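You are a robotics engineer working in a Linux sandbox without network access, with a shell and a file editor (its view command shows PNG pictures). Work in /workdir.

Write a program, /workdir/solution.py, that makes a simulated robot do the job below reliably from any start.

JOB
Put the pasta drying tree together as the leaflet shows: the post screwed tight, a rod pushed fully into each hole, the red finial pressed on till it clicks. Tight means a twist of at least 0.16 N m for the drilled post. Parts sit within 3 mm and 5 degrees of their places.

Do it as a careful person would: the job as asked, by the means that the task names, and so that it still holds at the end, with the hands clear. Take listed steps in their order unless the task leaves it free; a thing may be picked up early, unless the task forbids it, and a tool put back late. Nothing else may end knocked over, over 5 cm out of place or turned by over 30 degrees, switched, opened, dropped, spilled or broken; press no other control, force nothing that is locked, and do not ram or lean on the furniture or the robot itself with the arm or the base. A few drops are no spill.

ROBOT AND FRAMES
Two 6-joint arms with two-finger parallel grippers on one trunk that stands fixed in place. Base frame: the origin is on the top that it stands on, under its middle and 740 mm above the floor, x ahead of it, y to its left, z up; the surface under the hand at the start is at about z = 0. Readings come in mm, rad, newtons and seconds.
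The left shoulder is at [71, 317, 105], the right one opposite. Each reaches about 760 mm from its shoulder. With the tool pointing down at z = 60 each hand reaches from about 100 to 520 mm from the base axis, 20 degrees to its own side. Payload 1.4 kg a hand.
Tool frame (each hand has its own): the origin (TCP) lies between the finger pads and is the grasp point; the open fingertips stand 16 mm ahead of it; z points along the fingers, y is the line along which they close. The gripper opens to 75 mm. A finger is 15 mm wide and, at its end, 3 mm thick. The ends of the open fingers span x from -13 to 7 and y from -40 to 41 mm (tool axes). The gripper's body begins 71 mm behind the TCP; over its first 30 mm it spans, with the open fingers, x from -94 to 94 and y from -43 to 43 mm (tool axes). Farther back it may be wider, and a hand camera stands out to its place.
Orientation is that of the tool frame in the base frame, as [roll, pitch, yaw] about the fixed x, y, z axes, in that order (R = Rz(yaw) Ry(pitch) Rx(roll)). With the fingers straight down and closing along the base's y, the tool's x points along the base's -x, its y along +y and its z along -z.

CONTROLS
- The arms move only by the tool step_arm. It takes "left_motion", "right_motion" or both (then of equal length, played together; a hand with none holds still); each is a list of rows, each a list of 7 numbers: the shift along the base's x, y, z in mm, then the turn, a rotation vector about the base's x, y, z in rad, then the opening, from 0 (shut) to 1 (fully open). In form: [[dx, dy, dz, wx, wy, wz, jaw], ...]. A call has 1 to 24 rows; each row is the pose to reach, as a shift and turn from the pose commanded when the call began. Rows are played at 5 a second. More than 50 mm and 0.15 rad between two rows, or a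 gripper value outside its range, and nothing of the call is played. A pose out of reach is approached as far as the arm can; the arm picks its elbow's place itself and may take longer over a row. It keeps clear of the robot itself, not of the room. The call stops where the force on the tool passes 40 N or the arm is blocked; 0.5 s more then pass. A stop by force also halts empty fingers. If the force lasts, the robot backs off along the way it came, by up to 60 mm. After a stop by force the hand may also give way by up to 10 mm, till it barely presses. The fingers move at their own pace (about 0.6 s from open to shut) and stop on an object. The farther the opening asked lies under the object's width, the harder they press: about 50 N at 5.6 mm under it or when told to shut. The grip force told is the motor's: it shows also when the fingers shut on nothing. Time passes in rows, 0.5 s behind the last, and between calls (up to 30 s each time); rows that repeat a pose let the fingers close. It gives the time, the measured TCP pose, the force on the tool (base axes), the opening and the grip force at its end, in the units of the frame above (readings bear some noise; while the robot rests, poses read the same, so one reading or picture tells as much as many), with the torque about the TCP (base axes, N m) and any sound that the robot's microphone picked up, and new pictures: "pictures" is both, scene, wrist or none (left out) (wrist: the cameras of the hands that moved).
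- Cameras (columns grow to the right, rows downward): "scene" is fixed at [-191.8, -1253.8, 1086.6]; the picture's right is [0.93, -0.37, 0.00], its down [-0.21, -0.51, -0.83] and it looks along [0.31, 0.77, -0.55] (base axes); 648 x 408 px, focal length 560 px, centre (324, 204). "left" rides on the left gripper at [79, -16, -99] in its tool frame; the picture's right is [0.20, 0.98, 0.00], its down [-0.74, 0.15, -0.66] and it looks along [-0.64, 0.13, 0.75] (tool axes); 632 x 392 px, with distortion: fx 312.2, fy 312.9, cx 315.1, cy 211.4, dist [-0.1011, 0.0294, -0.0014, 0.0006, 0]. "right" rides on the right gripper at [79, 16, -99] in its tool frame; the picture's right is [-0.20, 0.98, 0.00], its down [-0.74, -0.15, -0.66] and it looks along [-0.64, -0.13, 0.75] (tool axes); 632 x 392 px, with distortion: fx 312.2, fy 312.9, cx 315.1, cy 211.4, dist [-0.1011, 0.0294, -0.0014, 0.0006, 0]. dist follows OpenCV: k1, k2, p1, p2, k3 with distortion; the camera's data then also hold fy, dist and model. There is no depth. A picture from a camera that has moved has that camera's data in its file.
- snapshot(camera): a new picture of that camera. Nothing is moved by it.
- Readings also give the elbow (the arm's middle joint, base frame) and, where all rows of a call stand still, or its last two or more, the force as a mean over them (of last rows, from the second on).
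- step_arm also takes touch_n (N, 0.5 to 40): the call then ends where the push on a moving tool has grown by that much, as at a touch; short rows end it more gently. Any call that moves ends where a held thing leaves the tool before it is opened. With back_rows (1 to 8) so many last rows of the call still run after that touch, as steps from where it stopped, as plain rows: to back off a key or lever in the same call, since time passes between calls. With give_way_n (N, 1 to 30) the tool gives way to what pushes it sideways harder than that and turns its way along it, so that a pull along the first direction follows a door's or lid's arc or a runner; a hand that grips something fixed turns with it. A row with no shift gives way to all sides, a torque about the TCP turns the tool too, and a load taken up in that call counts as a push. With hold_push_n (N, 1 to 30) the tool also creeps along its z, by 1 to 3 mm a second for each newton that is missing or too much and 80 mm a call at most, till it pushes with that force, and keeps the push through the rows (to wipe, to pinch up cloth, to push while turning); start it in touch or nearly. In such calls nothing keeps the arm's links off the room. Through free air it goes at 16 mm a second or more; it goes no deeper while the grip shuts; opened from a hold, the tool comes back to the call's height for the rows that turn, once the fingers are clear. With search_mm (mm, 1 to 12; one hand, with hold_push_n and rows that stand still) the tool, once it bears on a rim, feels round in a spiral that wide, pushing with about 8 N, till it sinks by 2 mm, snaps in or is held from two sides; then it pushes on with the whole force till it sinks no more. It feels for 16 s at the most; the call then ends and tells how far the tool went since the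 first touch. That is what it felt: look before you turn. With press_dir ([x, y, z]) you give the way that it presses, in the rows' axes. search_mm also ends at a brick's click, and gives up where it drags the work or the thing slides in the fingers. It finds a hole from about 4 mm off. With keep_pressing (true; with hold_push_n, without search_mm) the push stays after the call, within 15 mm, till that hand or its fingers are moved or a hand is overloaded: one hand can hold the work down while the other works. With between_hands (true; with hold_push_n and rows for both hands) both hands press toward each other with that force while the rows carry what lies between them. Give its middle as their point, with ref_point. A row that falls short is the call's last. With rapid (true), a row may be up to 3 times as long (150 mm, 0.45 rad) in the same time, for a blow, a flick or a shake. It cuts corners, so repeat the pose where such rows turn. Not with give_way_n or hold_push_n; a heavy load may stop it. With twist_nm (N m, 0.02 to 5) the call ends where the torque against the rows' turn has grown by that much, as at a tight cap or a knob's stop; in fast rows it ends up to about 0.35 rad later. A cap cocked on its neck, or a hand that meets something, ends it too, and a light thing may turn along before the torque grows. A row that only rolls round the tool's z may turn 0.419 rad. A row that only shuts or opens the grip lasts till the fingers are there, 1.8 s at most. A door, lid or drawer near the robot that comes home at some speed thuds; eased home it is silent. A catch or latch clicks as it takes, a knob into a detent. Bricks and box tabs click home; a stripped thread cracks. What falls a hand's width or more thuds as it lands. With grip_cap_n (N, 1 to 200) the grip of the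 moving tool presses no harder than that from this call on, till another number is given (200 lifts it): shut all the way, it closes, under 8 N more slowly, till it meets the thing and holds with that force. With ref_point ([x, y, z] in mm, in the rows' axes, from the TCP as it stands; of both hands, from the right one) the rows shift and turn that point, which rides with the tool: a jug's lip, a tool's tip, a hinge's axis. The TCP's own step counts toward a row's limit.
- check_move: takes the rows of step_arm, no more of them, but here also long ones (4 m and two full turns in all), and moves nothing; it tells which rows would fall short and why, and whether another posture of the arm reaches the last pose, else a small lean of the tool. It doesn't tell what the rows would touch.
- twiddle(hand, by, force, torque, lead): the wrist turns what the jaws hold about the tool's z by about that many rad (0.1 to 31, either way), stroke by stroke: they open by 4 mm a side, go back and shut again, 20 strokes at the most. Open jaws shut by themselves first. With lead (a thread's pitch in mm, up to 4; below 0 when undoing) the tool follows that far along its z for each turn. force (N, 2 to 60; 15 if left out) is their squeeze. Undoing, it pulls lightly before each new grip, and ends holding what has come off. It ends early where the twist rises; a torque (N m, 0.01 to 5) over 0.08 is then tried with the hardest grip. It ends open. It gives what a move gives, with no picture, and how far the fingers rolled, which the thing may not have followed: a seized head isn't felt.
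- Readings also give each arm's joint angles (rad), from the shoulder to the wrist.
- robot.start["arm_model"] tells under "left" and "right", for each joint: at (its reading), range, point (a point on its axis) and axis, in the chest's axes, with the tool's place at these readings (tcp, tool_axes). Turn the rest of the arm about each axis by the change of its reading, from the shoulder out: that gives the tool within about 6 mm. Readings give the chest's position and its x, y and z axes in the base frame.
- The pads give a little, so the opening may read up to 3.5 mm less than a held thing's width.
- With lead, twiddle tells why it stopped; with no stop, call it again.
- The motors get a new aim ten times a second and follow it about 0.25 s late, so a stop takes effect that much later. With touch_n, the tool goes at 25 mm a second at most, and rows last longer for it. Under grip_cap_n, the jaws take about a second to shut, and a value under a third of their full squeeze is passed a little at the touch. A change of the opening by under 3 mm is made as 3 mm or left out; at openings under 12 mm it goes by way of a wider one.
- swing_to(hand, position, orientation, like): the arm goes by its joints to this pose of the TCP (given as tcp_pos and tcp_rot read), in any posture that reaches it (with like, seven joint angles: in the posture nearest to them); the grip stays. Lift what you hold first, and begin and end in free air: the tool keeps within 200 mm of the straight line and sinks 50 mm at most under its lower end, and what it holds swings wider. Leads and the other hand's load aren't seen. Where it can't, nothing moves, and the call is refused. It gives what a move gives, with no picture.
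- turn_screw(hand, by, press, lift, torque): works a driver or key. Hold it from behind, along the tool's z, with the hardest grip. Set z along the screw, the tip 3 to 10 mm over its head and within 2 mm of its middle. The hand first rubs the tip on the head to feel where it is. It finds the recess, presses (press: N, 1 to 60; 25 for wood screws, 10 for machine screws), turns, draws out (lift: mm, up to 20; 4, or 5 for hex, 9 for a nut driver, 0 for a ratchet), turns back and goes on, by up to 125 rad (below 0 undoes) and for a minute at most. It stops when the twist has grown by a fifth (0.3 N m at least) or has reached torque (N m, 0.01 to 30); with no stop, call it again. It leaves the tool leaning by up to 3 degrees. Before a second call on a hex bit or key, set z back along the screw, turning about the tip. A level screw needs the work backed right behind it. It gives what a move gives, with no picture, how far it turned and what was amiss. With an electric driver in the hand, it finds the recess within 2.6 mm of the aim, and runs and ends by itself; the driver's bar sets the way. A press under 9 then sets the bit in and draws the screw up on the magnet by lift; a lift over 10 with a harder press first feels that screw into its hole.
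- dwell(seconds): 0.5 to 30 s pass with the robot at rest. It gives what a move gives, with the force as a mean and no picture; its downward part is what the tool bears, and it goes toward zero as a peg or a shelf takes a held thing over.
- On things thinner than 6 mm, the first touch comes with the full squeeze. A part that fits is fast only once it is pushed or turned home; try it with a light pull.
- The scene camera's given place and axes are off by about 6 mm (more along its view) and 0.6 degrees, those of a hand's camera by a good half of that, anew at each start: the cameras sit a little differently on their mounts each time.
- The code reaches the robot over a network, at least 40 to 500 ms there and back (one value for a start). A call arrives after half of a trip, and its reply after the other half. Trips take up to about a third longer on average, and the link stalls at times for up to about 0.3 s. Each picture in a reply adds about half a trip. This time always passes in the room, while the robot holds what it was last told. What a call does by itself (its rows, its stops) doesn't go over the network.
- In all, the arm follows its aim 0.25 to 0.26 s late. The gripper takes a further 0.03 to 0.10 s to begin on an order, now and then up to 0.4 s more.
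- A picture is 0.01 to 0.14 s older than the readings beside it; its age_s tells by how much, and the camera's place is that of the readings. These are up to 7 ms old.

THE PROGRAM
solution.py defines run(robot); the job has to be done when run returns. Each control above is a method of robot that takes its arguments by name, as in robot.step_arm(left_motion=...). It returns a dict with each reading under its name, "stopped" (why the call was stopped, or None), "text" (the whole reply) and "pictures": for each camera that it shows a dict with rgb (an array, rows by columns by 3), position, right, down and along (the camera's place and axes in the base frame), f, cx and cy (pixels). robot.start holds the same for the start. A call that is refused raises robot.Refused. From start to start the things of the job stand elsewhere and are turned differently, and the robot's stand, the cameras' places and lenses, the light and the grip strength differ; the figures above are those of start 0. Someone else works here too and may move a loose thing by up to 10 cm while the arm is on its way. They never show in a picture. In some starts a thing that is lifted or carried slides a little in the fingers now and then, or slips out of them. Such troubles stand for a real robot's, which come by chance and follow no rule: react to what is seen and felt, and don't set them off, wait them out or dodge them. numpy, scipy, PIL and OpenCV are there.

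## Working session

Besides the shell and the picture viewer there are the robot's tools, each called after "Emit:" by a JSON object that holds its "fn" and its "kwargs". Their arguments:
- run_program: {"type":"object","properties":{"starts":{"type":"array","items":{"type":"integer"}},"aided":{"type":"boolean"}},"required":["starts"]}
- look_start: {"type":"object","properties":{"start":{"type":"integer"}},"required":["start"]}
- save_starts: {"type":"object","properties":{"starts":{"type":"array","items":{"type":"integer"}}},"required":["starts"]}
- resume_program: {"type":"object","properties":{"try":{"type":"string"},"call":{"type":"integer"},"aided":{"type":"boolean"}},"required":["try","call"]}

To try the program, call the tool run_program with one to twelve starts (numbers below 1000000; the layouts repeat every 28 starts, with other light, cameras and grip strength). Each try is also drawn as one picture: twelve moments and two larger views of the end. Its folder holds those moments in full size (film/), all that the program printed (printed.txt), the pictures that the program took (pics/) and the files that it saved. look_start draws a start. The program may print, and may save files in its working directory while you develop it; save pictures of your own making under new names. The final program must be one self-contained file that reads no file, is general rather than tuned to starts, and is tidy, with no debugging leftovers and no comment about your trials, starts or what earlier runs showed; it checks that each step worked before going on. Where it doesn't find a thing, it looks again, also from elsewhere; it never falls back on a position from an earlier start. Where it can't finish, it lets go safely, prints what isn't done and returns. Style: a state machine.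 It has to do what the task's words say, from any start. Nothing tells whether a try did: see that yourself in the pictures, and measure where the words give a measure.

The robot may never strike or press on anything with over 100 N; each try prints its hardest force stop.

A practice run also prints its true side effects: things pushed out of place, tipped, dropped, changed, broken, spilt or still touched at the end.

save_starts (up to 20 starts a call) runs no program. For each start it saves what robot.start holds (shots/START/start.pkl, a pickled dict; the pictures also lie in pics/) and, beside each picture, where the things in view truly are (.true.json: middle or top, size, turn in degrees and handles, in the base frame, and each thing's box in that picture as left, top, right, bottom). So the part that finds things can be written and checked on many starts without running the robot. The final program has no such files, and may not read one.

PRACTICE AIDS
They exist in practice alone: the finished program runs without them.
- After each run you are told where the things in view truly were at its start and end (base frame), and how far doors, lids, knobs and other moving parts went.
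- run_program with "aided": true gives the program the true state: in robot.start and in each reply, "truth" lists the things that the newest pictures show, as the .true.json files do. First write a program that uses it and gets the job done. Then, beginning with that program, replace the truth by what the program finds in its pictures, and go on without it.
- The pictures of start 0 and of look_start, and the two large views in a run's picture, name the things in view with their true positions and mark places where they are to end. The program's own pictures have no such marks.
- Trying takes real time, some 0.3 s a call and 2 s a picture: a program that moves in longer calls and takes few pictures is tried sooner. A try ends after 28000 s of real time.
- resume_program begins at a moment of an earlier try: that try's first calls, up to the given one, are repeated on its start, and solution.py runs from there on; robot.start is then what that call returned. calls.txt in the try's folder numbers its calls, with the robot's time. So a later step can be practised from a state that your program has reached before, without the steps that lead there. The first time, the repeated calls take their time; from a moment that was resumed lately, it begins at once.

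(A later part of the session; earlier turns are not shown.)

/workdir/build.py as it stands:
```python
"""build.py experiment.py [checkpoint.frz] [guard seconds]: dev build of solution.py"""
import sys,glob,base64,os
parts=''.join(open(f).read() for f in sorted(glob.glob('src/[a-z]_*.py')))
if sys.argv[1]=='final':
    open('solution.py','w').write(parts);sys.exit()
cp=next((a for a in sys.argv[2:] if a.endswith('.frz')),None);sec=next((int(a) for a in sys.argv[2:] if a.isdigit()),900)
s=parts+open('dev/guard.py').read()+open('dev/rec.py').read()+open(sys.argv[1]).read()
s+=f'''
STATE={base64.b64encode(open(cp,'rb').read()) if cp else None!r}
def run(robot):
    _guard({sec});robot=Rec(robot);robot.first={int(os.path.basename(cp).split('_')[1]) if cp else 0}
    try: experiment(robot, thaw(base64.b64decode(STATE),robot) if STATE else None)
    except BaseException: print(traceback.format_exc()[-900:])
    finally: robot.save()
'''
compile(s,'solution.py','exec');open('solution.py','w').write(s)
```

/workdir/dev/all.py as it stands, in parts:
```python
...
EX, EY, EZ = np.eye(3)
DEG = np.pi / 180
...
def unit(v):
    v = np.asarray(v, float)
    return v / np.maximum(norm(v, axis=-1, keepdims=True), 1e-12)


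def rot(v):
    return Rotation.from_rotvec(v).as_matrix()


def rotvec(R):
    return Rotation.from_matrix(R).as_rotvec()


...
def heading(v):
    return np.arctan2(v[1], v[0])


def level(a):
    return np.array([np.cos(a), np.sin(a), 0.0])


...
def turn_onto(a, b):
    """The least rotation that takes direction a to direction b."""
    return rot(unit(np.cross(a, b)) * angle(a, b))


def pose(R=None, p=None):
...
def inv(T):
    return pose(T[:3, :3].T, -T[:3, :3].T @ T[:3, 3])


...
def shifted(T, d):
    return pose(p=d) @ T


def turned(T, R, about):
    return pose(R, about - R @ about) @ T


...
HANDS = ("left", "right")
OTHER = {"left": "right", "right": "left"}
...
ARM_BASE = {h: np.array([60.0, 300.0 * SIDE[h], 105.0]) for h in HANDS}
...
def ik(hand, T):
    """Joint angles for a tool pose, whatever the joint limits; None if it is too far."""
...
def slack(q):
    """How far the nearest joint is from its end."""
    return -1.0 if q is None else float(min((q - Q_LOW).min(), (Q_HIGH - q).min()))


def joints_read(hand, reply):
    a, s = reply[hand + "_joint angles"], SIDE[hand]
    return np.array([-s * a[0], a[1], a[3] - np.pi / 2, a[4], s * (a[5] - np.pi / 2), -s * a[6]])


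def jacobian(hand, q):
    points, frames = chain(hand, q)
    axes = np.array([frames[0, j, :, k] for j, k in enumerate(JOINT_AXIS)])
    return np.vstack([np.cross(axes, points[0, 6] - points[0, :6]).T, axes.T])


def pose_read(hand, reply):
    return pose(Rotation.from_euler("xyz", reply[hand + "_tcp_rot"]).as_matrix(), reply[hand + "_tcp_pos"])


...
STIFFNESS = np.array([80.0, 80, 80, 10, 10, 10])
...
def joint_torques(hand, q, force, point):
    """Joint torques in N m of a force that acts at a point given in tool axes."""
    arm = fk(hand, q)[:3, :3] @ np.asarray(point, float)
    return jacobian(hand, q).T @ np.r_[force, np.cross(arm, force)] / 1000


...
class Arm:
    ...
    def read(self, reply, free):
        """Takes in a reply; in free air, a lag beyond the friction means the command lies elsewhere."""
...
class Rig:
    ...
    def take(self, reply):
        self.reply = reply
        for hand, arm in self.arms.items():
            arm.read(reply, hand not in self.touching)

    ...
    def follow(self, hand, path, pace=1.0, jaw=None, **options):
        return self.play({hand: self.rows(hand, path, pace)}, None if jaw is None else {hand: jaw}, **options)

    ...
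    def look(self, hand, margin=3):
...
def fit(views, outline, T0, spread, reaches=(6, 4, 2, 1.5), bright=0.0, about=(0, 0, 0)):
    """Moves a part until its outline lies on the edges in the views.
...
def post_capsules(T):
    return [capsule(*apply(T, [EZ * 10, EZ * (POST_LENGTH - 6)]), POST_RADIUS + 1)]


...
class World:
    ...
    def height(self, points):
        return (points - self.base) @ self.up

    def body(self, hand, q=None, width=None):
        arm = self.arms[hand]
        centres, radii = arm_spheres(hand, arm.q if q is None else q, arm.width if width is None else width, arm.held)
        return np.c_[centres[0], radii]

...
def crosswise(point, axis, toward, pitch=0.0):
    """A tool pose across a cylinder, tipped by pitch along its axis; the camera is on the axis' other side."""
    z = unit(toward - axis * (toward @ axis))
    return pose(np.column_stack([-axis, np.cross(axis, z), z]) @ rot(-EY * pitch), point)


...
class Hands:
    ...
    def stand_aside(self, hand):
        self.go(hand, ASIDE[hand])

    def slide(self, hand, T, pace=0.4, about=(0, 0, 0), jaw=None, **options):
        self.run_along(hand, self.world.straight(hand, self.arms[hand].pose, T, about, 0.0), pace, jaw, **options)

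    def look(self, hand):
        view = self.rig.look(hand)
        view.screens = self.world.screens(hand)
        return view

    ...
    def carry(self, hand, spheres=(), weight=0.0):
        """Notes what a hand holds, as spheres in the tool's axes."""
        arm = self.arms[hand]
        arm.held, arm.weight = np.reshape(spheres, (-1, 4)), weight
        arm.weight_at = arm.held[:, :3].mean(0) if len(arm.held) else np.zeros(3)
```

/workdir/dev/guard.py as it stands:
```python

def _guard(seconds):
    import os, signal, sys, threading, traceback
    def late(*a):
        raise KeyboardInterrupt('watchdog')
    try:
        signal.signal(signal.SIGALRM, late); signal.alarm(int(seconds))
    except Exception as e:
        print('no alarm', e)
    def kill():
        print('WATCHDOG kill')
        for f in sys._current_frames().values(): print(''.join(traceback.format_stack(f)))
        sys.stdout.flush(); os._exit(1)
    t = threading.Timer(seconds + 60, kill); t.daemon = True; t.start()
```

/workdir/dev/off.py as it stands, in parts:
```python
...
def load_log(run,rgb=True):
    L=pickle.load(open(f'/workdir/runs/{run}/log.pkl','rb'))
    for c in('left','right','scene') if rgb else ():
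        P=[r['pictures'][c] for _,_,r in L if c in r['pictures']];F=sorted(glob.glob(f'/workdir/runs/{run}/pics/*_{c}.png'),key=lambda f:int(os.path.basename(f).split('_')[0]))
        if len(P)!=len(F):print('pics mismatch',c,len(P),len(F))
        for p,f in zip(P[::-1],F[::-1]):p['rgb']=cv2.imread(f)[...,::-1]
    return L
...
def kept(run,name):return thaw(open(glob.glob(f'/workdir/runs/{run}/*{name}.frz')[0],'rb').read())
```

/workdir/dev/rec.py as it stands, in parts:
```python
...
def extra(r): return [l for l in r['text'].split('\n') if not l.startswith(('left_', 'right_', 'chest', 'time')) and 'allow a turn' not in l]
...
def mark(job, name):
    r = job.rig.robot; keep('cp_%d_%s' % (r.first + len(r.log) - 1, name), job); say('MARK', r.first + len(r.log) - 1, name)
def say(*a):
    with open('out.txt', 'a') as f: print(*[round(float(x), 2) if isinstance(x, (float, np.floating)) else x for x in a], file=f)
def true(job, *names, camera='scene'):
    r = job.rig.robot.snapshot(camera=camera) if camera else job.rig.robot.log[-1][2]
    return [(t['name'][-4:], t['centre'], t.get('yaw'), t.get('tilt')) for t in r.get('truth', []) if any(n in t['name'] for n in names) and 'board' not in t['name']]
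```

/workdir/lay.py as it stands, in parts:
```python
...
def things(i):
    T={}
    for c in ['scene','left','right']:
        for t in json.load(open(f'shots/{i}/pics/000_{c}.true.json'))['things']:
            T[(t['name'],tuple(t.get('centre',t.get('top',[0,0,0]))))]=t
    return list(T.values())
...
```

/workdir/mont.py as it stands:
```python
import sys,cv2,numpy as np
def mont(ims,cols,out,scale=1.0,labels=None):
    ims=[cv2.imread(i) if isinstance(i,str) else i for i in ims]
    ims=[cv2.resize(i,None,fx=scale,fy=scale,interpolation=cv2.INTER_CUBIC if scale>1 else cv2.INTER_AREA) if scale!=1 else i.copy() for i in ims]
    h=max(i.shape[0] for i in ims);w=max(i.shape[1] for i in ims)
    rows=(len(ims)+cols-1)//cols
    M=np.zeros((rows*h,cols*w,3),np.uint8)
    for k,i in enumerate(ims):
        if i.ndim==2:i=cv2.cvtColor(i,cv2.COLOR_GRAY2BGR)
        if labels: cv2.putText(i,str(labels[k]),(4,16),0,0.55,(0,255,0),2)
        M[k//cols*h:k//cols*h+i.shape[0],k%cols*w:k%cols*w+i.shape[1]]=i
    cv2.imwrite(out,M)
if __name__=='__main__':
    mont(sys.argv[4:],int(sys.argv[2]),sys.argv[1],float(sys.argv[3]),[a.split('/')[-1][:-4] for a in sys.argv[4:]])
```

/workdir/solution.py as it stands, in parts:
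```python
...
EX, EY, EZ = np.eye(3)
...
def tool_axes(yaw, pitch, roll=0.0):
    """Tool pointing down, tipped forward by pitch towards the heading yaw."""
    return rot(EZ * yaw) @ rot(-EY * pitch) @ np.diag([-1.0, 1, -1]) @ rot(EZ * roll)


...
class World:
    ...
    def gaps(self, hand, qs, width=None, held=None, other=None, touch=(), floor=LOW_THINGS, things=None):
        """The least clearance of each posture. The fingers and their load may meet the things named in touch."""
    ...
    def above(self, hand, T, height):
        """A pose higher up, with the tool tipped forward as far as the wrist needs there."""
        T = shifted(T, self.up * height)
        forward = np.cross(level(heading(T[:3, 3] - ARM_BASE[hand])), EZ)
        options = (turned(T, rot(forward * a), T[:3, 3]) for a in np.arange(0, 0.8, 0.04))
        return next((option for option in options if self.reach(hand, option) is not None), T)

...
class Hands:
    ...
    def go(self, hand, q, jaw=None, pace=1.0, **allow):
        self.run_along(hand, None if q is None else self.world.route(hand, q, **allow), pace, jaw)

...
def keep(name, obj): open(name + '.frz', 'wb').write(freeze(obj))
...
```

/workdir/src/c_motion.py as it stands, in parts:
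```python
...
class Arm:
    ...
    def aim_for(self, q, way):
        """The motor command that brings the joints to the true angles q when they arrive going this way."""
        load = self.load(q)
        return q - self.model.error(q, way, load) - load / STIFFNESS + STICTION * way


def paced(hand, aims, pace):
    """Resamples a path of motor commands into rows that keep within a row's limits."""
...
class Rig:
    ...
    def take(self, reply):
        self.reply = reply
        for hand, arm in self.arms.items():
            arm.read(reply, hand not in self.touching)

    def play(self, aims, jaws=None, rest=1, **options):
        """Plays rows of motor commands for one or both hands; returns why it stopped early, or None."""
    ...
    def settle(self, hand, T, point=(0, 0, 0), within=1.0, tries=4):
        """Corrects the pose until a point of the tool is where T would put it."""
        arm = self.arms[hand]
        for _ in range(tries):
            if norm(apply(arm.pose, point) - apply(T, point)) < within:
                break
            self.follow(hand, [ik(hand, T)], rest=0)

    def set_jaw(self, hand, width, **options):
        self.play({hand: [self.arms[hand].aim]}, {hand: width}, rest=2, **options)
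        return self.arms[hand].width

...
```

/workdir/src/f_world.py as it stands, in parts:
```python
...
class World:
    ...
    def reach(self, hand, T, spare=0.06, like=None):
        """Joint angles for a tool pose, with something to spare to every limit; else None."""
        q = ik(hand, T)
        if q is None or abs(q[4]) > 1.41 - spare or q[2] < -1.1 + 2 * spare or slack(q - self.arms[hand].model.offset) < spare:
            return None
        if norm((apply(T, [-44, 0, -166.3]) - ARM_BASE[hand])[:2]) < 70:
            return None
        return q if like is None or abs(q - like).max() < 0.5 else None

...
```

View /workdir/v/a.png

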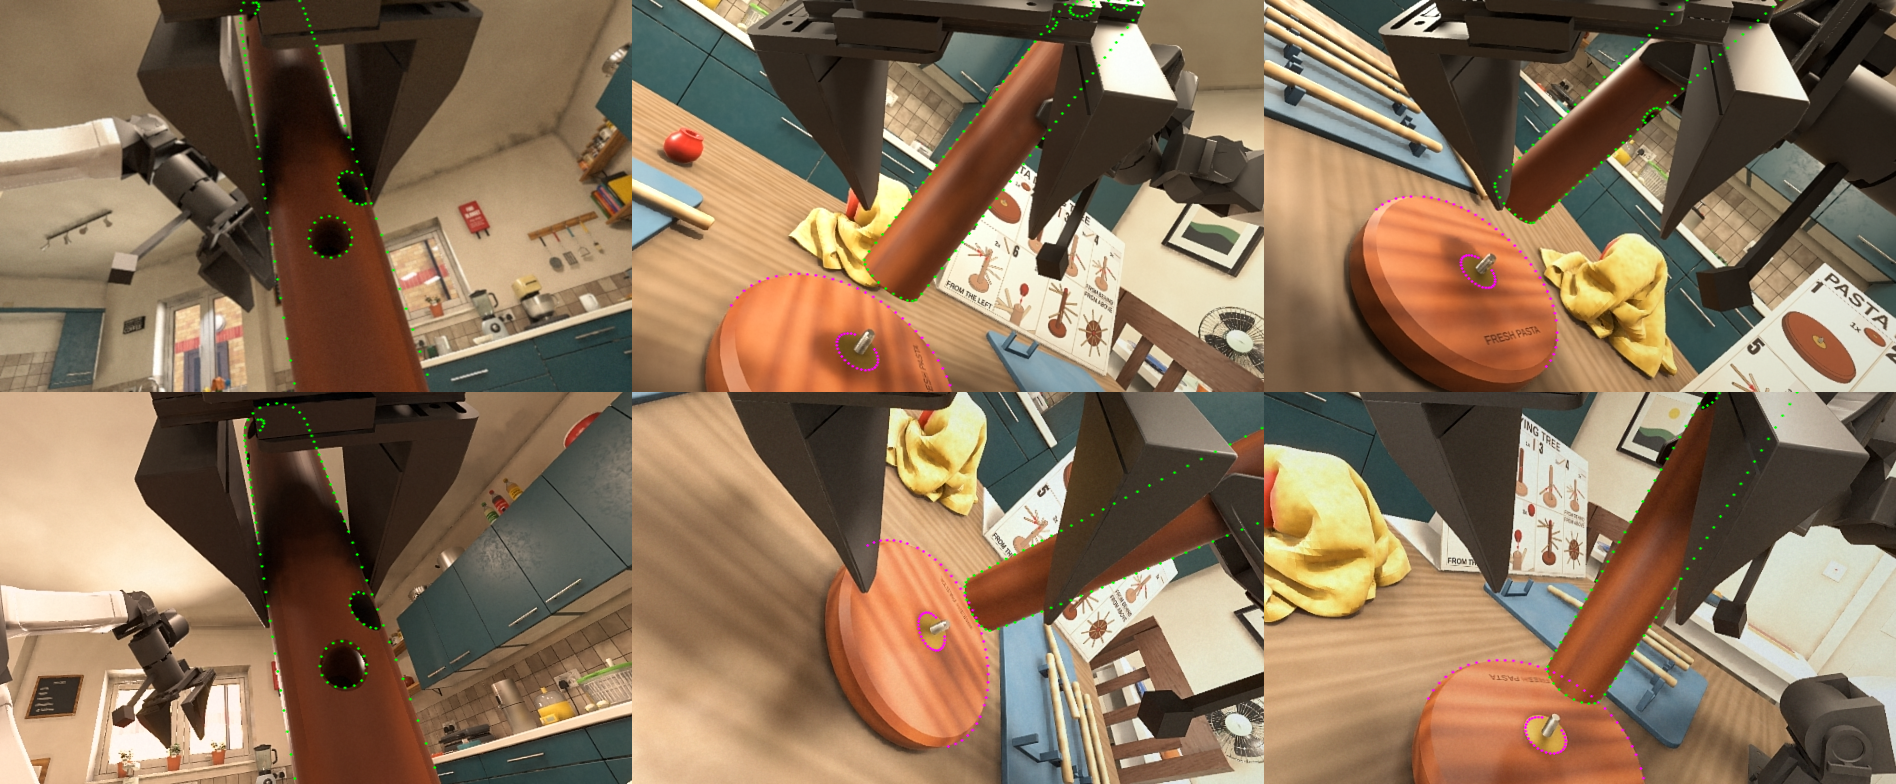

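```bash
cd /workdir; cat >> dev/off.py <<'EOF'
def trace(run,h,a,b,cmd=None):
    L=load_log(run,False);C=pose_read(h,L[0][2]) if cmd is None else cmd
    for i,(n,A,r) in enumerate(L[:b+1]):
        if n!='step_arm':continue
        if h+'_motion' in A:m=np.array(A[h+'_motion'][-1]);C=pose(rot(m[3:6])@C[:3,:3],C[:3,3]+m[:3])
        if i>=a:
            q=joints_read(h,r);tau=jacobian(h,q).T@np.r_[np.array(r[h+'_force'])/1000,r[h+'_ft_torque']]
            print(i,len(A.get(h+'_motion',[])),'q',(q*1000).round().astype(int),'lag',((ik(h,C)-q)*1000).round().astype(int),'tau/K',(-tau/STIFFNESS*1000).round().astype(int),r[h+'_grip_width'],extra(r))
EOF
python3 - <<'EOF'
exec(open('/workdir/dev/off.py').read())
trace('008_start3','right',52,64);J=kept('008_start3','surveyed');print(J.arms['right'].model.offset*1000)
trace('008_start8','right',52,64);J=kept('008_start8','surveyed');print(J.arms['right'].model.offset*1000)
EOF
```

```text
52 11 q [  -2 -199 -208 1349    4    7] lag [  4  -7 -10   8  -6 -16] tau/K [ 6 -7 -5  9 27 -2] 75.0 []
55 11 q [ 668  719 -662 1450   61  667] lag [  1  16 -10  27   8   5] tau/K [  -1  -18  -29 -163   29   37] 64.0 []
56 1 q [ 660  733 -663 1449   56  668] lag [-7 10 -9 44 -4  6] tau/K [  -6  -24  -47 -296   16   44] 64.0 []
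57 1 q [ 658  733 -670 1452   56  668] lag [-5 -4 -1 59 -2  5] tau/K [ -5   3   7  72 -17  -2] 64.0 []
58 1 q [ 660  735 -655 1454   58  670] lag [-3 -9  5 70  0  3] tau/K [  4  14  38 312  -3 -23] 64.0 []
59 1 q [ 660  731 -655 1454   58  672] lag [ -2 -10 -14  83   0   1] tau/K [ -6  -8   3 102  -8  -2] 64.0 []
60 9 q [ 670  756 -433 1314   51  675] lag [ 2 14  7 -7 -3  1] tau/K [ 6  7  6  8 13  8] 64.0 []
61 3 q [ 670  757 -435 1307   54  675] lag [ 2 13  9  0 -6  1] tau/K [  0  18  13   8 -13   1] 41.3 []
62 10 q [ 660  642 -566 1452   74  663] lag [ -5 -29 -12  14  15  -6] tau/K [ -1 -10  12 172  -4 -23] 41.3 []
63 0 q [ 660  644 -566 1452   74  663] lag [ -5 -31 -12  14  15  -6] tau/K [  4 -16  -3  69  29  -2] 41.3 []
64 14 q [ 759  592 -466  555  595  239] lag [  5   1  -6 -29  31  -4] tau/K [  6  -1  17 124  57  -4] 41.3 []
[-21.1  -3.8   5.9  75.3  14.1 -47.7]
52 11 q [  10 -197 -203 1339   -3   -3] lag [  1   5 -29  21  -3 -10] tau/K [   9  -13  -24 -107   40   13] 75.0 []
55 8 q [  77  312   -9 1337   12   75] lag [-6 19 -5  8  5 -4] tau/K [-1 13 17 32 -3  5] 63.9 []
56 1 q [  63  319   -9 1356    4   66] lag [ -9  10  -4   5  -5 -12] tau/K [   0   -7  -22 -108   -4    1] 63.9 []
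57 1 q [  59  319  -11 1349    4   65] lag [-8 -4  0 -4 -6 -8] tau/K [ -3  -6 -11 -36 -18  -4] 63.9 []
58 8 q [  52  365  199 1077    4   66] lag [-1 10  7 -3 -7  5] tau/K [ -3   7   4 -21 -19  -7] 63.9 []
59 3 q [  52  365  201 1077    2   73] lag [-1 10  5 -3 -5 -2] tau/K [ -2   9   2 -38 -12   0] 41.2 []
60 10 q [  52  326  -63 1393    2   72] lag [ -2 -26  -9  26  -1  -2] tau/K [  0 -15 -10  39   1  -2] 41.2 []
61 0 q [  51  326  -63 1393    2   72] lag [ -1 -26  -9  26  -1  -2] tau/K [  3 -10  -6  41   9  -3] 41.2 []
62 13 q [ 169 -386  520  625  491   16] lag [  3 -10  -1 -33  22  -2] tau/K [  8   0  12  67  35 -10] 41.2 []
63 12 q [ 288 -853 1014  -49  953 -126] lag [ -8  -8  -8 -36  24  -8] tau/K [  6  -6 -11 -41  22  -2] 41.2 []
[-13.4  11.8  -1.6  33.4   4.2  -9.2]
```

```bash
cd /workdir; python3 - <<'EOF'
s=open('/workdir/src/f_world.py').read()
s=s.replace('''q[2] < -1.1 + 2 * spare or slack(q - self.arms[hand].model.offset) < spare:
            return None
''','''q[2] < -1.1 + 2 * spare:
            return None
        if min(slack(q), slack(q - self.arms[hand].model.offset)) < spare:
            return None
''')
open('/workdir/src/f_world.py','w').write(s)
EOF
cat >> dev/rec.py <<'EOF'
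def feel(J,h,tag=''):
    a=J.arms[h];r=J.rig.robot.dwell(seconds=1.0);J.rig.take(r)
    tau=jacobian(h,a.motors).T@np.r_[np.array(r[h+'_force'])/1000,r[h+'_ft_torque']]
    say(tag,'lag',((a.aim-a.motors)*1000).round(),'tau/K',(-tau/STIFFNESS*1000).round(),'F',r[h+'_force'],'p',a.pose[:3,3],extra(r))
EOF
cat > dev/e2.py <<'EOF'
def experiment(robot, J):
    rig,W,A=J.rig,J.world,J.arms;h='right';a=A[h];a.weight=1.5
    def measure(tag):
        V=[J.look(h),J.look('left')]
        f=fit(V,post_outline,a.pose@J.grip,[4,4,4,.05,.05,.1],(8,4,2,1.5),about=EZ*150);g=fit(V[1:],foot_outline,J.foot,[3,3,1,.003,.003,1e-4])
        J.post=f.T;J.grip=inv(a.pose)@f.T;J.foot=g.T
        say(tag,'rel',f.T[:3,3]-g.T[:3,3],'lean',(f.T[:3,2]-W.up)*1000,'turn',heading(f.T[:3,0])/DEG,f.share,true(J,'post','foot',camera=None))
    def goal(z):return pose(turn_onto(J.post[:3,2],W.up)@J.post[:3,:3],J.foot[:3,3]+W.up*z)@inv(J.grip)
    measure('start')
    for k in range(4):
        J.slide(h,goal(23),0.3);measure('hover')
    rig.touching.add(h);feel(J,h)
    T=goal(23)
    for z in (16,10,4,-2,-8):
        rig.follow(h,[ik(h,shifted(T,W.up*(z-23)))],0.1);say(z,extra(rig.reply));feel(J,h);measure('down')
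    mark(J,'set')
    T=shifted(T,W.up*(-2-23))
    for k in range(1,7):
        B=turned(T,rot(-W.up*0.3*k),J.foot[:3,3]);q=W.reach(h,B)
        if q is None:break
        rig.follow(h,[ik(h,turned(T,rot(-W.up*0.3*(k-t)),J.foot[:3,3])) for t in (.75,.5,.25,0)],0.6);say('turn',k,extra(rig.reply));feel(J,h);measure('turned')
    mark(J,'turned')
EOF
python3 build.py dev/e2.py runs/008_start3/cp_71_over.frz 400
```

```text
(no output)
```

Emit:
{"fn": "resume_program", "kwargs": {"try": "008_start3", "call": 71, "aided": true}}

```text
start 3: the program ran to its end; ended at 155 s after 59 calls; force stops 0; side effects: pt post is still touched; picture: runs/009_start3/film.png
truly, at the start (base frame, mm): pasta tree foot middle [363.0, 230.0, 20.0], turned 2.0 degrees; beech rod middle [311.0, 414.0, 24.0], turned 0.0 degrees; beech rod middle [451.0, 445.0, 14.0], turned 92.0 degrees; beech rod middle [311.0, 504.0, 24.0], turned 0.0 degrees; beech rod middle [311.0, 549.0, 24.0], turned 0.0 degrees; beech rod middle [311.0, 594.0, 24.0], turned 0.0 degrees; beech rod middle [323.0, -93.0, 24.0], turned 2.0 degrees; beech rod middle [324.0, -138.0, 24.0], turned 2.0 degrees; beech rod middle [326.0, -183.0, 24.0], turned 2.0 degrees; beech rod middle [327.0, -228.0, 24.0], turned 2.0 degrees; drilled post middle [364.0, -25.0, 35.0], turned -88.0 degrees; red finial middle [578.0, 444.0, 18.0], turned -135.0 degrees; right rod board middle [364.0, -121.0, 18.0], turned -88.0 degrees; yellow t-shirt middle [598.0, 199.0, 32.0], its own corners (two of the hem, then the upper outer ends) [[519.0, 195.0, 1.0], [591.0, 203.0, 1.0], [647.0, 101.0, 1.0], [543.0, 276.0, 1.0]], the middle of its top edge [682.0, 177.0, 5.0], 21% lying open; left rod board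 middle [351.0, 514.0, 12.0], turned -90.0 degrees; pasta tree leaflet middle [665.0, -150.0, 133.0], turned -96.0 degrees
truly, at the end (base frame, mm): pasta tree foot middle [386.0, 237.0, 25.0], turned -28.0 degrees; beech rod middle [311.0, 414.0, 24.0], turned 0.0 degrees; beech rod middle [450.0, 445.0, 14.0], turned 92.0 degrees; beech rod middle [311.0, 504.0, 24.0], turned 0.0 degrees; beech rod middle [311.0, 549.0, 24.0], turned 0.0 degrees; beech rod middle [311.0, 594.0, 24.0], turned 0.0 degrees; beech rod middle [323.0, -100.0, 24.0], turned 2.0 degrees; beech rod middle [324.0, -145.0, 24.0], turned 2.0 degrees; beech rod middle [326.0, -190.0, 24.0], turned 2.0 degrees; beech rod middle [327.0, -235.0, 24.0], turned 2.0 degrees; drilled post middle [390.0, 228.0, 177.0], turned -47.0 degrees; red finial middle [578.0, 444.0, 18.0], turned -135.0 degrees; yellow t-shirt middle [598.0, 199.0, 32.0], its own corners (two of the hem, then the upper outer ends) [[519.0, 195.0, 1.0], [591.0, 203.0, 1.0], [647.0, 101.0, 1.0], [543.0, 276.0, 1.0]], the middle of its top edge [682.0, 177.0, 5.0], 21% lying open; left rod board middle [351.0, 514.0, 12.0], turned -90.0 degrees; right rod board middle [364.0, -128.0, 18.0], turned -88.0 degrees
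```

```bash
cd /workdir; r=$(ls -d runs/* | tail -1); cat $r/printed.txt $r/out.txt; head -3 $r/calls.txt; tail -1 $r/calls.txt
```

```text
start rel [-8.3 12.9 59.6] lean [ 11.4 -85.8  -4.1] turn -71.71 0.85 [('foot', [363.0, 230.0, 20.0], 2.0, 0), ('post', [359.0, 232.0, 225.0], 16.0, 5)]
hover rel [-2.1 -1.5 17.8] lean [ 1.8  2.  -0. ] turn -70.71 0.8 [('foot', [363.0, 230.0, 20.0], 2.0, 0), ('post', [362.0, 230.0, 184.0], 16.0, 2)]
hover rel [-2.3 -2.6 18.1] lean [ 5.9 12.9 -0.1] turn -70.67 0.84 [('foot', [363.0, 230.0, 20.0], 2.0, 0), ('post', [363.0, 231.0, 184.0], 17.0, 2)]
hover rel [ 0.1 -0.5 18.7] lean [ 1.6  6.3 -0. ] turn -71.0 0.83 [('foot', [363.0, 230.0, 20.0], 2.0, 0), ('post', [364.0, 232.0, 184.0], 17.0, 2)]
hover rel [-0.1 -0.3 19.7] lean [ 1.2  4.2 -0. ] turn -70.46 0.81 [('foot', [363.0, 230.0, 20.0], 2.0, 0), ('post', [364.0, 232.0, 185.0], 17.0, 2)]
 lag [ -5. -20.  -4. -31.  16.  11.] tau/K [-13. -18. -21. -84. -41. -14.] F [-3.6, -2.7, -3.3] p [357.5 222.1 183.9] []
16 []
 lag [ -5. -22.   8. -32.  17.  12.] tau/K [ -0. -12.  -2.  11.  42.  15.] F [1.3, 2.6, -1.3] p [357.9 222.3 179.3] []
down rel [ 0.3  0.  15.1] lean [-0.6  3.8  0. ] turn -69.7 0.81 [('foot', [363.0, 230.0, 20.0], 2.0, 0), ('post', [365.0, 232.0, 181.0], 17.0, 2)]
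10 []
 lag [ -5. -21.  12. -36.  18.  11.] tau/K [  7. -12.  -1.  17.  59.  12.] F [2.4, 2.8, -1.1] p [357.7 222.3 175. ] []
down rel [ 0.3 -0.3 10.8] lean [-0.6  5.8  0. ] turn -70.34 0.81 [('foot', [363.0, 230.0, 20.0], 2.0, 0), ('post', [365.0, 232.0, 176.0], 17.0, 2)]
4 []
 lag [ -5. -19.  17. -36.  13.  13.] tau/K [ 5. -3.  4. 31. 51. 19.] F [1.7, 2.1, -0.1] p [357.5 222.5 172.2] []
down rel [-0.6  0.3  7.9] lean [-8.5  1.   0. ] turn -70.57 0.81 [('foot', [363.0, 230.0, 21.0], 1.0, 1), ('post', [365.0, 232.0, 174.0], 17.0, 1)]
-2 []
 lag [ -3.  -9.  27. -39. -15.   9.] tau/K [11. 12. 11. 32. 31.  8.] F [1.6, 0.1, 2.0] p [357.3 222.  172.2] []
down rel [2.2 1.1 8. ] lean [-6.1 -8.4 -0. ] turn -70.4 0.8 [('foot', [361.0, 232.0, 21.0], 0.0, 1), ('post', [364.0, 232.0, 174.0], 17.0, 1)]
-8 []
 lag [  3.   3.  26. -21. -24.  -1.] tau/K [ 9. 17. 14. 35. 33. -1.] F [1.4, 0.6, 2.8] p [354.7 222.9 171.7] []
down rel [1.1 0.6 7. ] lean [-14.2  -5.6  -0. ] turn -68.85 0.72 [('foot', [361.0, 232.0, 21.0], 0.0, 0), ('post', [363.0, 232.0, 173.0], 18.0, 1)]
MARK 106 set
turn 1 []
 lag [ -2. -20.  10.  -8. -35.  17.] tau/K [ 9.  3. 13. 50. 45. 26.] F [3.1, 3.0, 1.0] p [347.5 226.9 170.9] []
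turned rel [ 0.3 -0.   6.7] lean [-21.9  -6.9  -0.1] turn -87.33 0.87 [('foot', [357.0, 237.0, 20.0], -6.0, 0), ('post', [357.0, 237.0, 173.0], 2.0, 0)]
turn 2 []
 lag [ 13. -32.  15.   9. -20.  17.] tau/K [ 12. -19.   5.  23.  21.  20.] F [5.7, 5.3, -1.8] p [357.9 222.9 172.3] []
turned rel [ 1.8 -0.7  6.3] lean [-22.4 -20.   -0.4] turn -107.67 0.79 [('foot', [368.0, 236.0, 21.0], -14.0, 1), ('post', [368.0, 233.0, 174.0], -17.0, 1)]
turn 3 []
 lag [ 28. -34.  17.  13.  -3.  14.] tau/K [ 31. -10.  19.  75.  14.   0.] F [9.4, 6.2, -0.2] p [372.1 223.8 173.6] []
turned rel [17.6 -2.7  7.3] lean [-41.7 -39.   -1.5] turn -126.12 0.74 [('foot', [383.0, 238.0, 22.0], -25.0, 2), ('post', [384.0, 233.0, 175.0], -37.0, 2)]
turn 4 ['right hand out of reach, approached as far as the arm can: row 3 (row 3: the arm would meet the other arm; short by 2.0 mm and 0.052 rad)']
 lag [ 100.   21.  -66.   80. -211.   38.] tau/K [ 47. -18. -11. -20.  31. -16.] F [7.0, -3.0, -3.2] p [375.9 219.8 175.6] []
turned rel [22.  -5.2  8.3] lean [-11.6 -68.8  -2.5] turn -136.05 0.72 [('foot', [386.0, 237.0, 25.0], -28.0, 4), ('post', [390.0, 228.0, 177.0], -46.0, 4)]
turn 5 ['right hand out of reach, approached as far as the arm can: row 2 (row 2: the arm would meet the other arm; short by 3.0 mm and 0.122 rad)']
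 lag [ 183.  130. -261.  244. -585.  157.] tau/K [ 49. -13.  -8.  -9.  40. -16.] F [7.2, -3.0, -2.5] p [372.7 220.7 176.1] []
turned rel [21.3 -6.3  8.8] lean [-30.6 -72.1  -3.1] turn -134.71 0.69 [('foot', [386.0, 237.0, 25.0], -28.0, 4), ('post', [390.0, 228.0, 177.0], -47.0, 4)]
turn 6 ['right hand out of reach, approached as far as the arm can: row 2 (row 2: the arm would meet the other arm; short by 2.0 mm and 0.105 rad)']
 lag [ 235.  330. -654.  648. -919.  397.] tau/K [ 51. -15.  -9. -13.  40. -14.] F [7.5, -3.1, -2.8] p [369.1 219.5 175.9] []
turned rel [21.1 -6.3  9.9] lean [-59.5 -82.1  -5. ] turn -133.31 0.74 [('foot', [386.0, 237.0, 25.0], -28.0, 4), ('post', [390.0, 228.0, 177.0], -47.0, 4)]
MARK 130 turned
1 2.0 s step_arm
2 2.2 s snapshot
3 2.4 s snapshot
130 154.9 s snapshot
```

```bash
cd /workdir; ls runs/009_start3/pics | grep left | grep png | tr '\n' ' '; ls runs/009_start3/film; f=($(ls runs/009_start3/pics/*left.png)); n=${#f[@]}; python3 mont.py v/a.png 3 0.8 ${f[$((n-7))]} ${f[$((n-6))]} ${f[$((n-5))]} ${f[$((n-4))]} ${f[$((n-3))]} $(ls runs/009_start3/film/*.png | tail -1)
```

```text
089_left.png 092_left.png 095_left.png 099_left.png 102_left.png 108_left.png 112_left.png 117_left.png 121_left.png 126_left.png 130_left.png 135_left.png 139_left.png 144_left.png 148_left.png 152_left.png 00_0s.png
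01_11s.png
02_22s.png
03_33s.png
04_46s.png
05_58s.png
06_90s.png
07_105s.png
08_111s.png
09_125s.png
10_141s.png
11_155s.png
```

View /workdir/runs/009_start3/film.png

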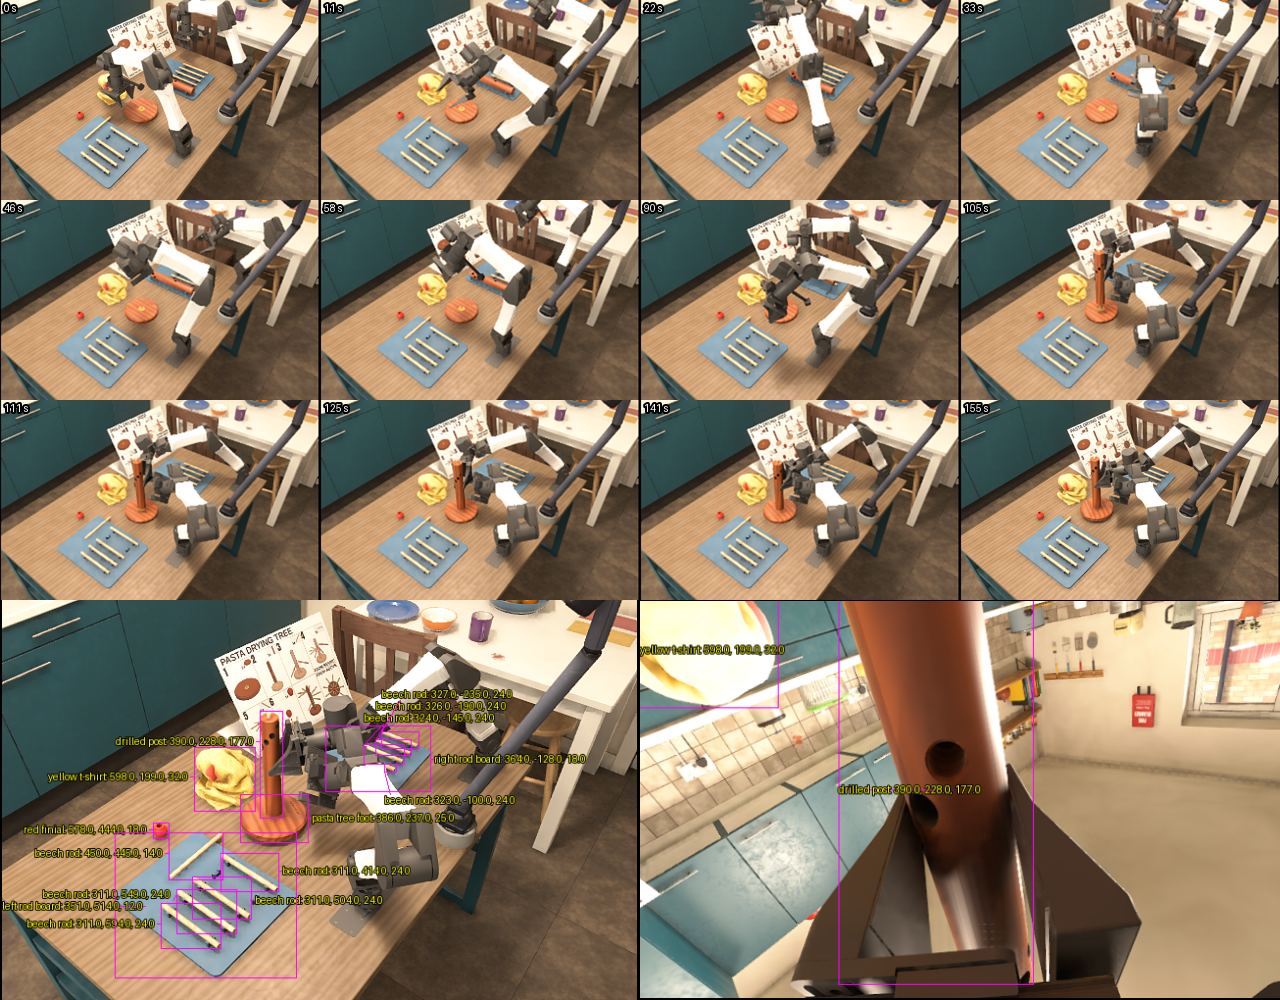

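```bash
cd /workdir
cat > dev/e3.py <<'EOF'
def experiment(robot, J):
    rig,W,A=J.rig,J.world,J.arms;h='left';a=A[h];D=[]
    for R in (tool_axes(-0.25,0.5),rot(EX*-0.7)@tool_axes(-0.25,0.6,0.0)@rot(EZ*0.9)):
        T=pose(R,J.foot[:3,3]+[-55,10,0])@pose(p=[0,0,-17])
        P=W.above(h,T,50);say(W.reach(h,T),W.gaps(h,ik(h,T),width=0,floor=0,touch=['table']))
        if W.gaps(h,ik(h,T),width=0,floor=0,touch=['table'])[0]<10:continue
        J.go(h,W.reach(h,P),jaw=0);J.slide(h,shifted(T,EZ*8),0.3);rig.touching.add(h)
        for d in ([0,0,5],[0,0,0],[0,0,-5],[0,0,-10],[0,0,-15],[0,0,-20],[0,0,-25],[0,0,-30],[0,5,-30],[0,10,-30],[0,0,-30],[0,-10,-30],[0,0,-30],[8,0,-30],[-8,0,-30],[0,0,-20],[0,0,-10],[0,0,0],[0,0,10]):
            rig.follow(h,[ik(h,shifted(T,d))],0.2);feel(J,h,d);r=rig.reply;D.append((a.motors,a.aim,r[h+'_force'],r[h+'_ft_torque']))
        rig.touching.clear();J.slide(h,P)
    keep('D',D)
EOF
python3 build.py dev/e3.py runs/008_start3/cp_54_surveyed.frz 400
```

```text
(no output)
```

Emit:
{"fn": "resume_program", "kwargs": {"try": "008_start3", "call": 54, "aided": true}}

```text
start 3: the program ran to its end; ended at 120 s after 41 calls; force stops 1, the hardest at 44 N; side effects: none; picture: runs/010_start3/film.png
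truly, at the start (base frame, mm): pasta tree foot middle [363.0, 230.0, 20.0], turned 2.0 degrees; beech rod middle [311.0, 414.0, 24.0], turned 0.0 degrees; beech rod middle [451.0, 445.0, 14.0], turned 92.0 degrees; beech rod middle [311.0, 504.0, 24.0], turned 0.0 degrees; beech rod middle [311.0, 549.0, 24.0], turned 0.0 degrees; beech rod middle [311.0, 594.0, 24.0], turned 0.0 degrees; beech rod middle [323.0, -93.0, 24.0], turned 2.0 degrees; beech rod middle [324.0, -138.0, 24.0], turned 2.0 degrees; beech rod middle [326.0, -183.0, 24.0], turned 2.0 degrees; beech rod middle [327.0, -228.0, 24.0], turned 2.0 degrees; drilled post middle [364.0, -25.0, 35.0], turned -88.0 degrees; red finial middle [578.0, 444.0, 18.0], turned -135.0 degrees; right rod board middle [364.0, -121.0, 18.0], turned -88.0 degrees; yellow t-shirt middle [598.0, 199.0, 32.0], its own corners (two of the hem, then the upper outer ends) [[519.0, 195.0, 1.0], [591.0, 203.0, 1.0], [647.0, 101.0, 1.0], [543.0, 276.0, 1.0]], the middle of its top edge [682.0, 177.0, 5.0], 21% lying open; left rod board middle [351.0, 514.0, 12.0], turned -90.0 degrees; pasta tree leaflet middle [665.0, -150.0, 133.0], turned -96.0 degrees
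truly, at the end (base frame, mm): pasta tree foot middle [363.0, 230.0, 20.0], turned 2.0 degrees; beech rod middle [311.0, 414.0, 24.0], turned 0.0 degrees; beech rod middle [451.0, 445.0, 14.0], turned 92.0 degrees; beech rod middle [311.0, 504.0, 24.0], turned 0.0 degrees; beech rod middle [311.0, 549.0, 24.0], turned 0.0 degrees; beech rod middle [311.0, 594.0, 24.0], turned 0.0 degrees; beech rod middle [326.0, -183.0, 24.0], turned 2.0 degrees; beech rod middle [327.0, -228.0, 24.0], turned 2.0 degrees; drilled post middle [364.0, -25.0, 35.0], turned -88.0 degrees; red finial middle [578.0, 444.0, 18.0], turned -135.0 degrees; left rod board middle [351.0, 514.0, 12.0], turned -90.0 degrees; yellow t-shirt middle [598.0, 199.0, 32.0], its own corners (two of the hem, then the upper outer ends) [[519.0, 195.0, 1.0], [591.0, 203.0, 1.0], [647.0, 101.0, 1.0], [543.0, 276.0, 1.0]], the middle of its top edge [682.0, 177.0, 5.0], 21% lying open; right rod board middle [364.0, -121.0, 18.0], turned -88.0 degrees; pasta tree leaflet middle [665.0, -150.0, 133.0], turned -96.0 degrees
```

```bash
cd /workdir; r=$(ls -d runs/* | tail -1); cat $r/printed.txt $r/out.txt | sed 's/\. / /g; s/  */ /g'
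```

```text
[-0.3 -0.4 0.9 0.5 0 -0 ] [26.8]
[0, 0, 5] lag [ 0 6 8 -9 11 -8.] tau/K [ 0 3 3 -11 1 -2.] F [-0.9, 0.2, 1.6] p [289.7 236.4 44 ] []
[0, 0, 0] lag [ -4 9 22 -26 3 -8.] tau/K [-2 19 26 33 -9 -2.] F [-0.5, 0.6, 7.4] p [290.2 235.9 43.1] []
[0, 0, -5] lag [ 2 21 33 -45 -15 -8.] tau/K [ 2 29 36 22 4 -3.] F [-2.5, 0.0, 11.8] p [289.9 235.7 43.1] []
[0, 0, -10] lag [ 2 35 42 -64 -9 -8.] tau/K [ 4 43 45 -31 15 6.] F [-7.1, 0.4, 18.5] p [289.9 236.7 42.9] []
[0, 0, -15] lag [ -6 44 49 -78 -10 -8.] tau/K [ -7 48 49 -42 -30 -4.] F [-7.7, 4.1, 20.8] p [289.6 236.3 41 ] []
[0, 0, -20] lag [ -6 56 61 -101 -10 -8.] tau/K [ -5 60 64 -25 -22 -6.] F [-8.4, 3.9, 25.6] p [289.3 236.4 40.8] []
[0, 0, -25] lag [ -7 68 74 -124 -9 -8.] tau/K [ -6 75 81 -16 -24 -2.] F [-10.2, 4.4, 31.5] p [289.4 236.5 41 ] []
[0, 0, -30] lag [ -8 94 94 -162 -10 -8.] tau/K [ -2 9 6 -35 -7 -0.] F [-2.6, 1.2, 4.4] p [288.9 236.8 45.1] ['stops so far: 1, the hardest at 44 N']
[0, 5, -30] lag [ -1 89 96 -157 7 6.] tau/K [ 7 12 19 35 36 13.] F [-0.3, -2.5, 4.9] p [290.2 239.8 45.2] ['stops so far: 1, the hardest at 44 N']
[0, 10, -30] lag [ -1 83 99 -152 21 1.] tau/K [ 5 9 13 14 30 11.] F [-0.7, -1.5, 3.9] p [291.7 244.9 44.9] ['stops so far: 1, the hardest at 44 N']
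[0, 0, -30] lag [ -14 93 92 -155 -21 -19.] tau/K [ -4 8 3 -48 -21 -10.] F [-3.0, 2.3, 4.2] p [291.8 243.5 45.2] ['stops so far: 1, the hardest at 44 N']
[0, -10, -30] lag [ -11 97 87 -156 -52 -25.] tau/K [ -6 6 -2 -72 -39 -19.] F [-3.4, 3.0, 3.7] p [291.5 235.9 44.9] ['stops so far: 1, the hardest at 44 N']
[0, 0, -30] lag [ -5 86 96 -153 -3 -1.] tau/K [ 4 11 17 32 23 15.] F [-0.4, -1.6, 4.2] p [291.9 238.2 44.9] ['stops so far: 1, the hardest at 44 N']
[8, 0, -30] lag [ -12 100 87 -166 3 -5.] tau/K [ 4 10 -1 -86 20 7.] F [-5.7, 0.0, 5.1] p [294.7 237.5 44.8] ['stops so far: 1, the hardest at 44 N']
[-8, 0, -30] lag [ -11 77 100 -133 -4 -19.] tau/K [ -4 8 19 70 -17 -10.] F [2.8, 0.8, 2.7] p [289.2 237.8 45.4] ['stops so far: 1, the hardest at 44 N']
[0, 0, -20] lag [ -6 75 77 -137 -14 -10.] tau/K [ 4 -6 -15 -53 23 9.] F [-2.2, -1.1, -2.1] p [287.9 241.5 47.3] ['stops so far: 1, the hardest at 44 N']
[0, 0, -10] lag [ -11 58 75 -127 -13 -10.] tau/K [ 1 -7 -4 28 6 4.] F [2.1, -1.1, -3.2] p [286.8 238.9 54.1] ['stops so far: 1, the hardest at 44 N']
[0, 0, 0] lag [ -8 50 79 -124 -14 -9.] tau/K [ -2 -6 -10 -16 -14 -7.] F [0.1, 0.7, -2.5] p [286.8 238.5 64.2] ['stops so far: 1, the hardest at 44 N']
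[0, 0, 10] lag [ -9 42 82 -118 -14 -9.] tau/K [ -3 -9 -13 -24 -18 -6.] F [0.2, 0.9, -3.2] p [287.6 238.3 74 ] ['stops so far: 1, the hardest at 44 N']
[ 0.2 -0.5 1.2 0.2 -0.8 0.8] [-10.]
```

```bash
cd /workdir; python3 - <<'EOF'
s=open('/workdir/src/c_motion.py').read()
s=s.replace("arm.read(reply, hand not in self.touching)","arm.read(reply, hand not in self.touching or bool(reply[\"stopped\"]))")
open('/workdir/src/c_motion.py','w').write(s)
EOF
cat > dev/e4.py <<'EOF'
def longest(ok):
    labels,n=ndimage.label(ok)
    return np.nonzero(labels==1+np.bincount(labels)[1:].argmax())[0] if n else np.zeros(0,int)
def plan_strokes(J):
    W=J.world;c=J.foot[:3,3];best=(0,)
    for h in HANDS:
        o=OTHER[h];yaws=heading(c-ARM_BASE[h])+np.arange(2,-2.01,-0.1);sweeps=[]
        for z,p in ((170,-0.1),(250,-0.1),(250,-0.45)):
            Ts=[crosswise(c+W.up*z,W.up,level(y),p) for y in yaws];qs=[W.reach(h,T) for T in Ts];i=longest([q is not None for q in qs])
            if len(i)>3:sweeps.append((z,p,[Ts[k] for k in i],np.array([qs[k] for k in i])))
        for a in heading(c-ARM_BASE[o])+np.arange(-1.8,1.81,0.3):
            for lean in (0.15,0.35,0.5):
                H=crosswise(c-level(a)*55,unit(level(a)-W.up*(level(a)@W.up)),-W.up,lean)@pose(p=[-5,0,-16]);q=W.reach(o,H,0.15)
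                if q is None or W.gaps(o,q,width=70,held=(),other=np.zeros((0,4)),touch=['table'],floor=20)[0]<8:continue
                for z,p,Ts,qs in sweeps:
                    i=longest(W.gaps(h,qs,width=75,held=(),other=W.body(o,q,70),touch=['post'],floor=25)>15)
                    if len(i)-z/100>best[0]:best=(len(i)-z/100,h,H,[Ts[k] for k in i],z,p,a,lean)
    return best
def experiment(robot, J):
    rig,W,A=J.rig,J.world,J.arms;h='right';a=A[h];a.weight=1.5
    def measure(tag,h='right'):
        a=A[h];V=[J.look(h),J.look(OTHER[h])]
        f=fit(V,post_outline,a.pose@J.grip,[4,4,4,.05,.05,.1],(8,4,2,1.5),about=EZ*150);g=fit(V[1:],foot_outline,J.foot,[3,3,1,.003,.003,1e-4])
        J.post=f.T;J.grip=inv(a.pose)@f.T;J.foot=g.T
        say(tag,'rel',f.T[:3,3]-g.T[:3,3],'lean',(f.T[:3,2]-W.up)*1000,'turn',heading(f.T[:3,0])/DEG,f.share,true(J,'post','foot',camera=None))
    def goal(z):return pose(turn_onto(J.post[:3,2],W.up)@J.post[:3,:3],J.foot[:3,3]+W.up*z)@inv(J.grip)
    def wiggle(c):
        rig.touching.add(h);Q=[]
        for s in (1,-1,1,-1):
            rig.play({h:paced(h,np.array([a.aim,c+s*np.array([.04,.04,-.05,.05,.05,.05]),c]),0.3)},rest=3);Q.append(a.aim-a.motors)
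        say('wiggle',np.array(Q)*1000,np.mean(Q,0)*1000)
    c0=a.aim.copy();wiggle(c0)
    measure('start')
    for k in range(4):
        J.slide(h,goal(23),0.3) if not k else rig.play({h:paced(h,np.array([a.aim,a.aim+ik(h,goal(23))-a.q]),.3)});measure('hover')
    rig.play({h:paced(h,np.array([a.aim,a.aim+ik(h,goal(0))-a.q]),.1)});measure('down')
    rig.set_jaw(h,75);J.carry(h);say(true(J,'post','foot'))
    W.things['post']=post_capsules(J.post)
    rig.play({h:paced(h,np.array([a.aim,ik(h,a.command@pose(p=-EZ*70))]),.5)});wiggle(a.aim.copy());rig.touching.clear();rig.take(rig.reply)
    mark(J,'stands')
    J.foot=pose(J.foot[:3,:3],J.post[:3,3]-W.up*(W.height(J.post[:3,3])-24))
    _,h,H,Ts,*rest=plan_strokes(J);say(h,len(Ts),rest);o=OTHER[h];a=A[h]
    J.stand_aside(h);J.go(o,W.reach(o,W.above(o,H,40)),jaw=70,floor=25);J.slide(o,shifted(H,W.up*6),.3);rig.touching.add(o)
    q=ik(o,H);rig.play({o:paced(o,np.array([A[o].aim,A[o].aim_for(q,A[o].way)+joint_torques(o,q,-W.up*12,[5,0,16])/STIFFNESS]),.15)});feel(J,o,'hold')
    J.go(h,W.reach(h,Ts[len(Ts)//2]@pose(p=-EZ*60)),jaw=75,floor=25);J.slide(h,Ts[len(Ts)//2]);qs=np.array([ik(h,T) for T in Ts]);rig.follow(h,qs[:len(Ts)//2][::-1])
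    J.Ts,J.h=Ts,h;mark(J,'ready')
    for k in range(30):
        rig.settle(h,Ts[0],within=2,tries=1);rig.touching.add(h);rig.set_jaw(h,0);rig.follow(h,[ik(h,shifted(T,-W.up*3)) for T in Ts[1:]],0.9);e=extra(rig.reply)
        lag=rotvec(a.pose[:3,:3]@Ts[-1][:3,:3].T)[2]
        say(k,'lag',lag*1000,((a.aim-a.motors)*1000).round(),(a.pose-Ts[-1])[:3,3],rig.reply[h+'_ft_torque'],e,true(J,'post','foot',camera=o))
        if lag>0.06:break
        rig.set_jaw(h,70);rig.touching.discard(h);rig.follow(h,qs[::-1][1:])
    mark(J,'tight')
EOF
python3 build.py dev/e4.py runs/008_start3/cp_71_over.frz 700
```

```text
(no output)
```

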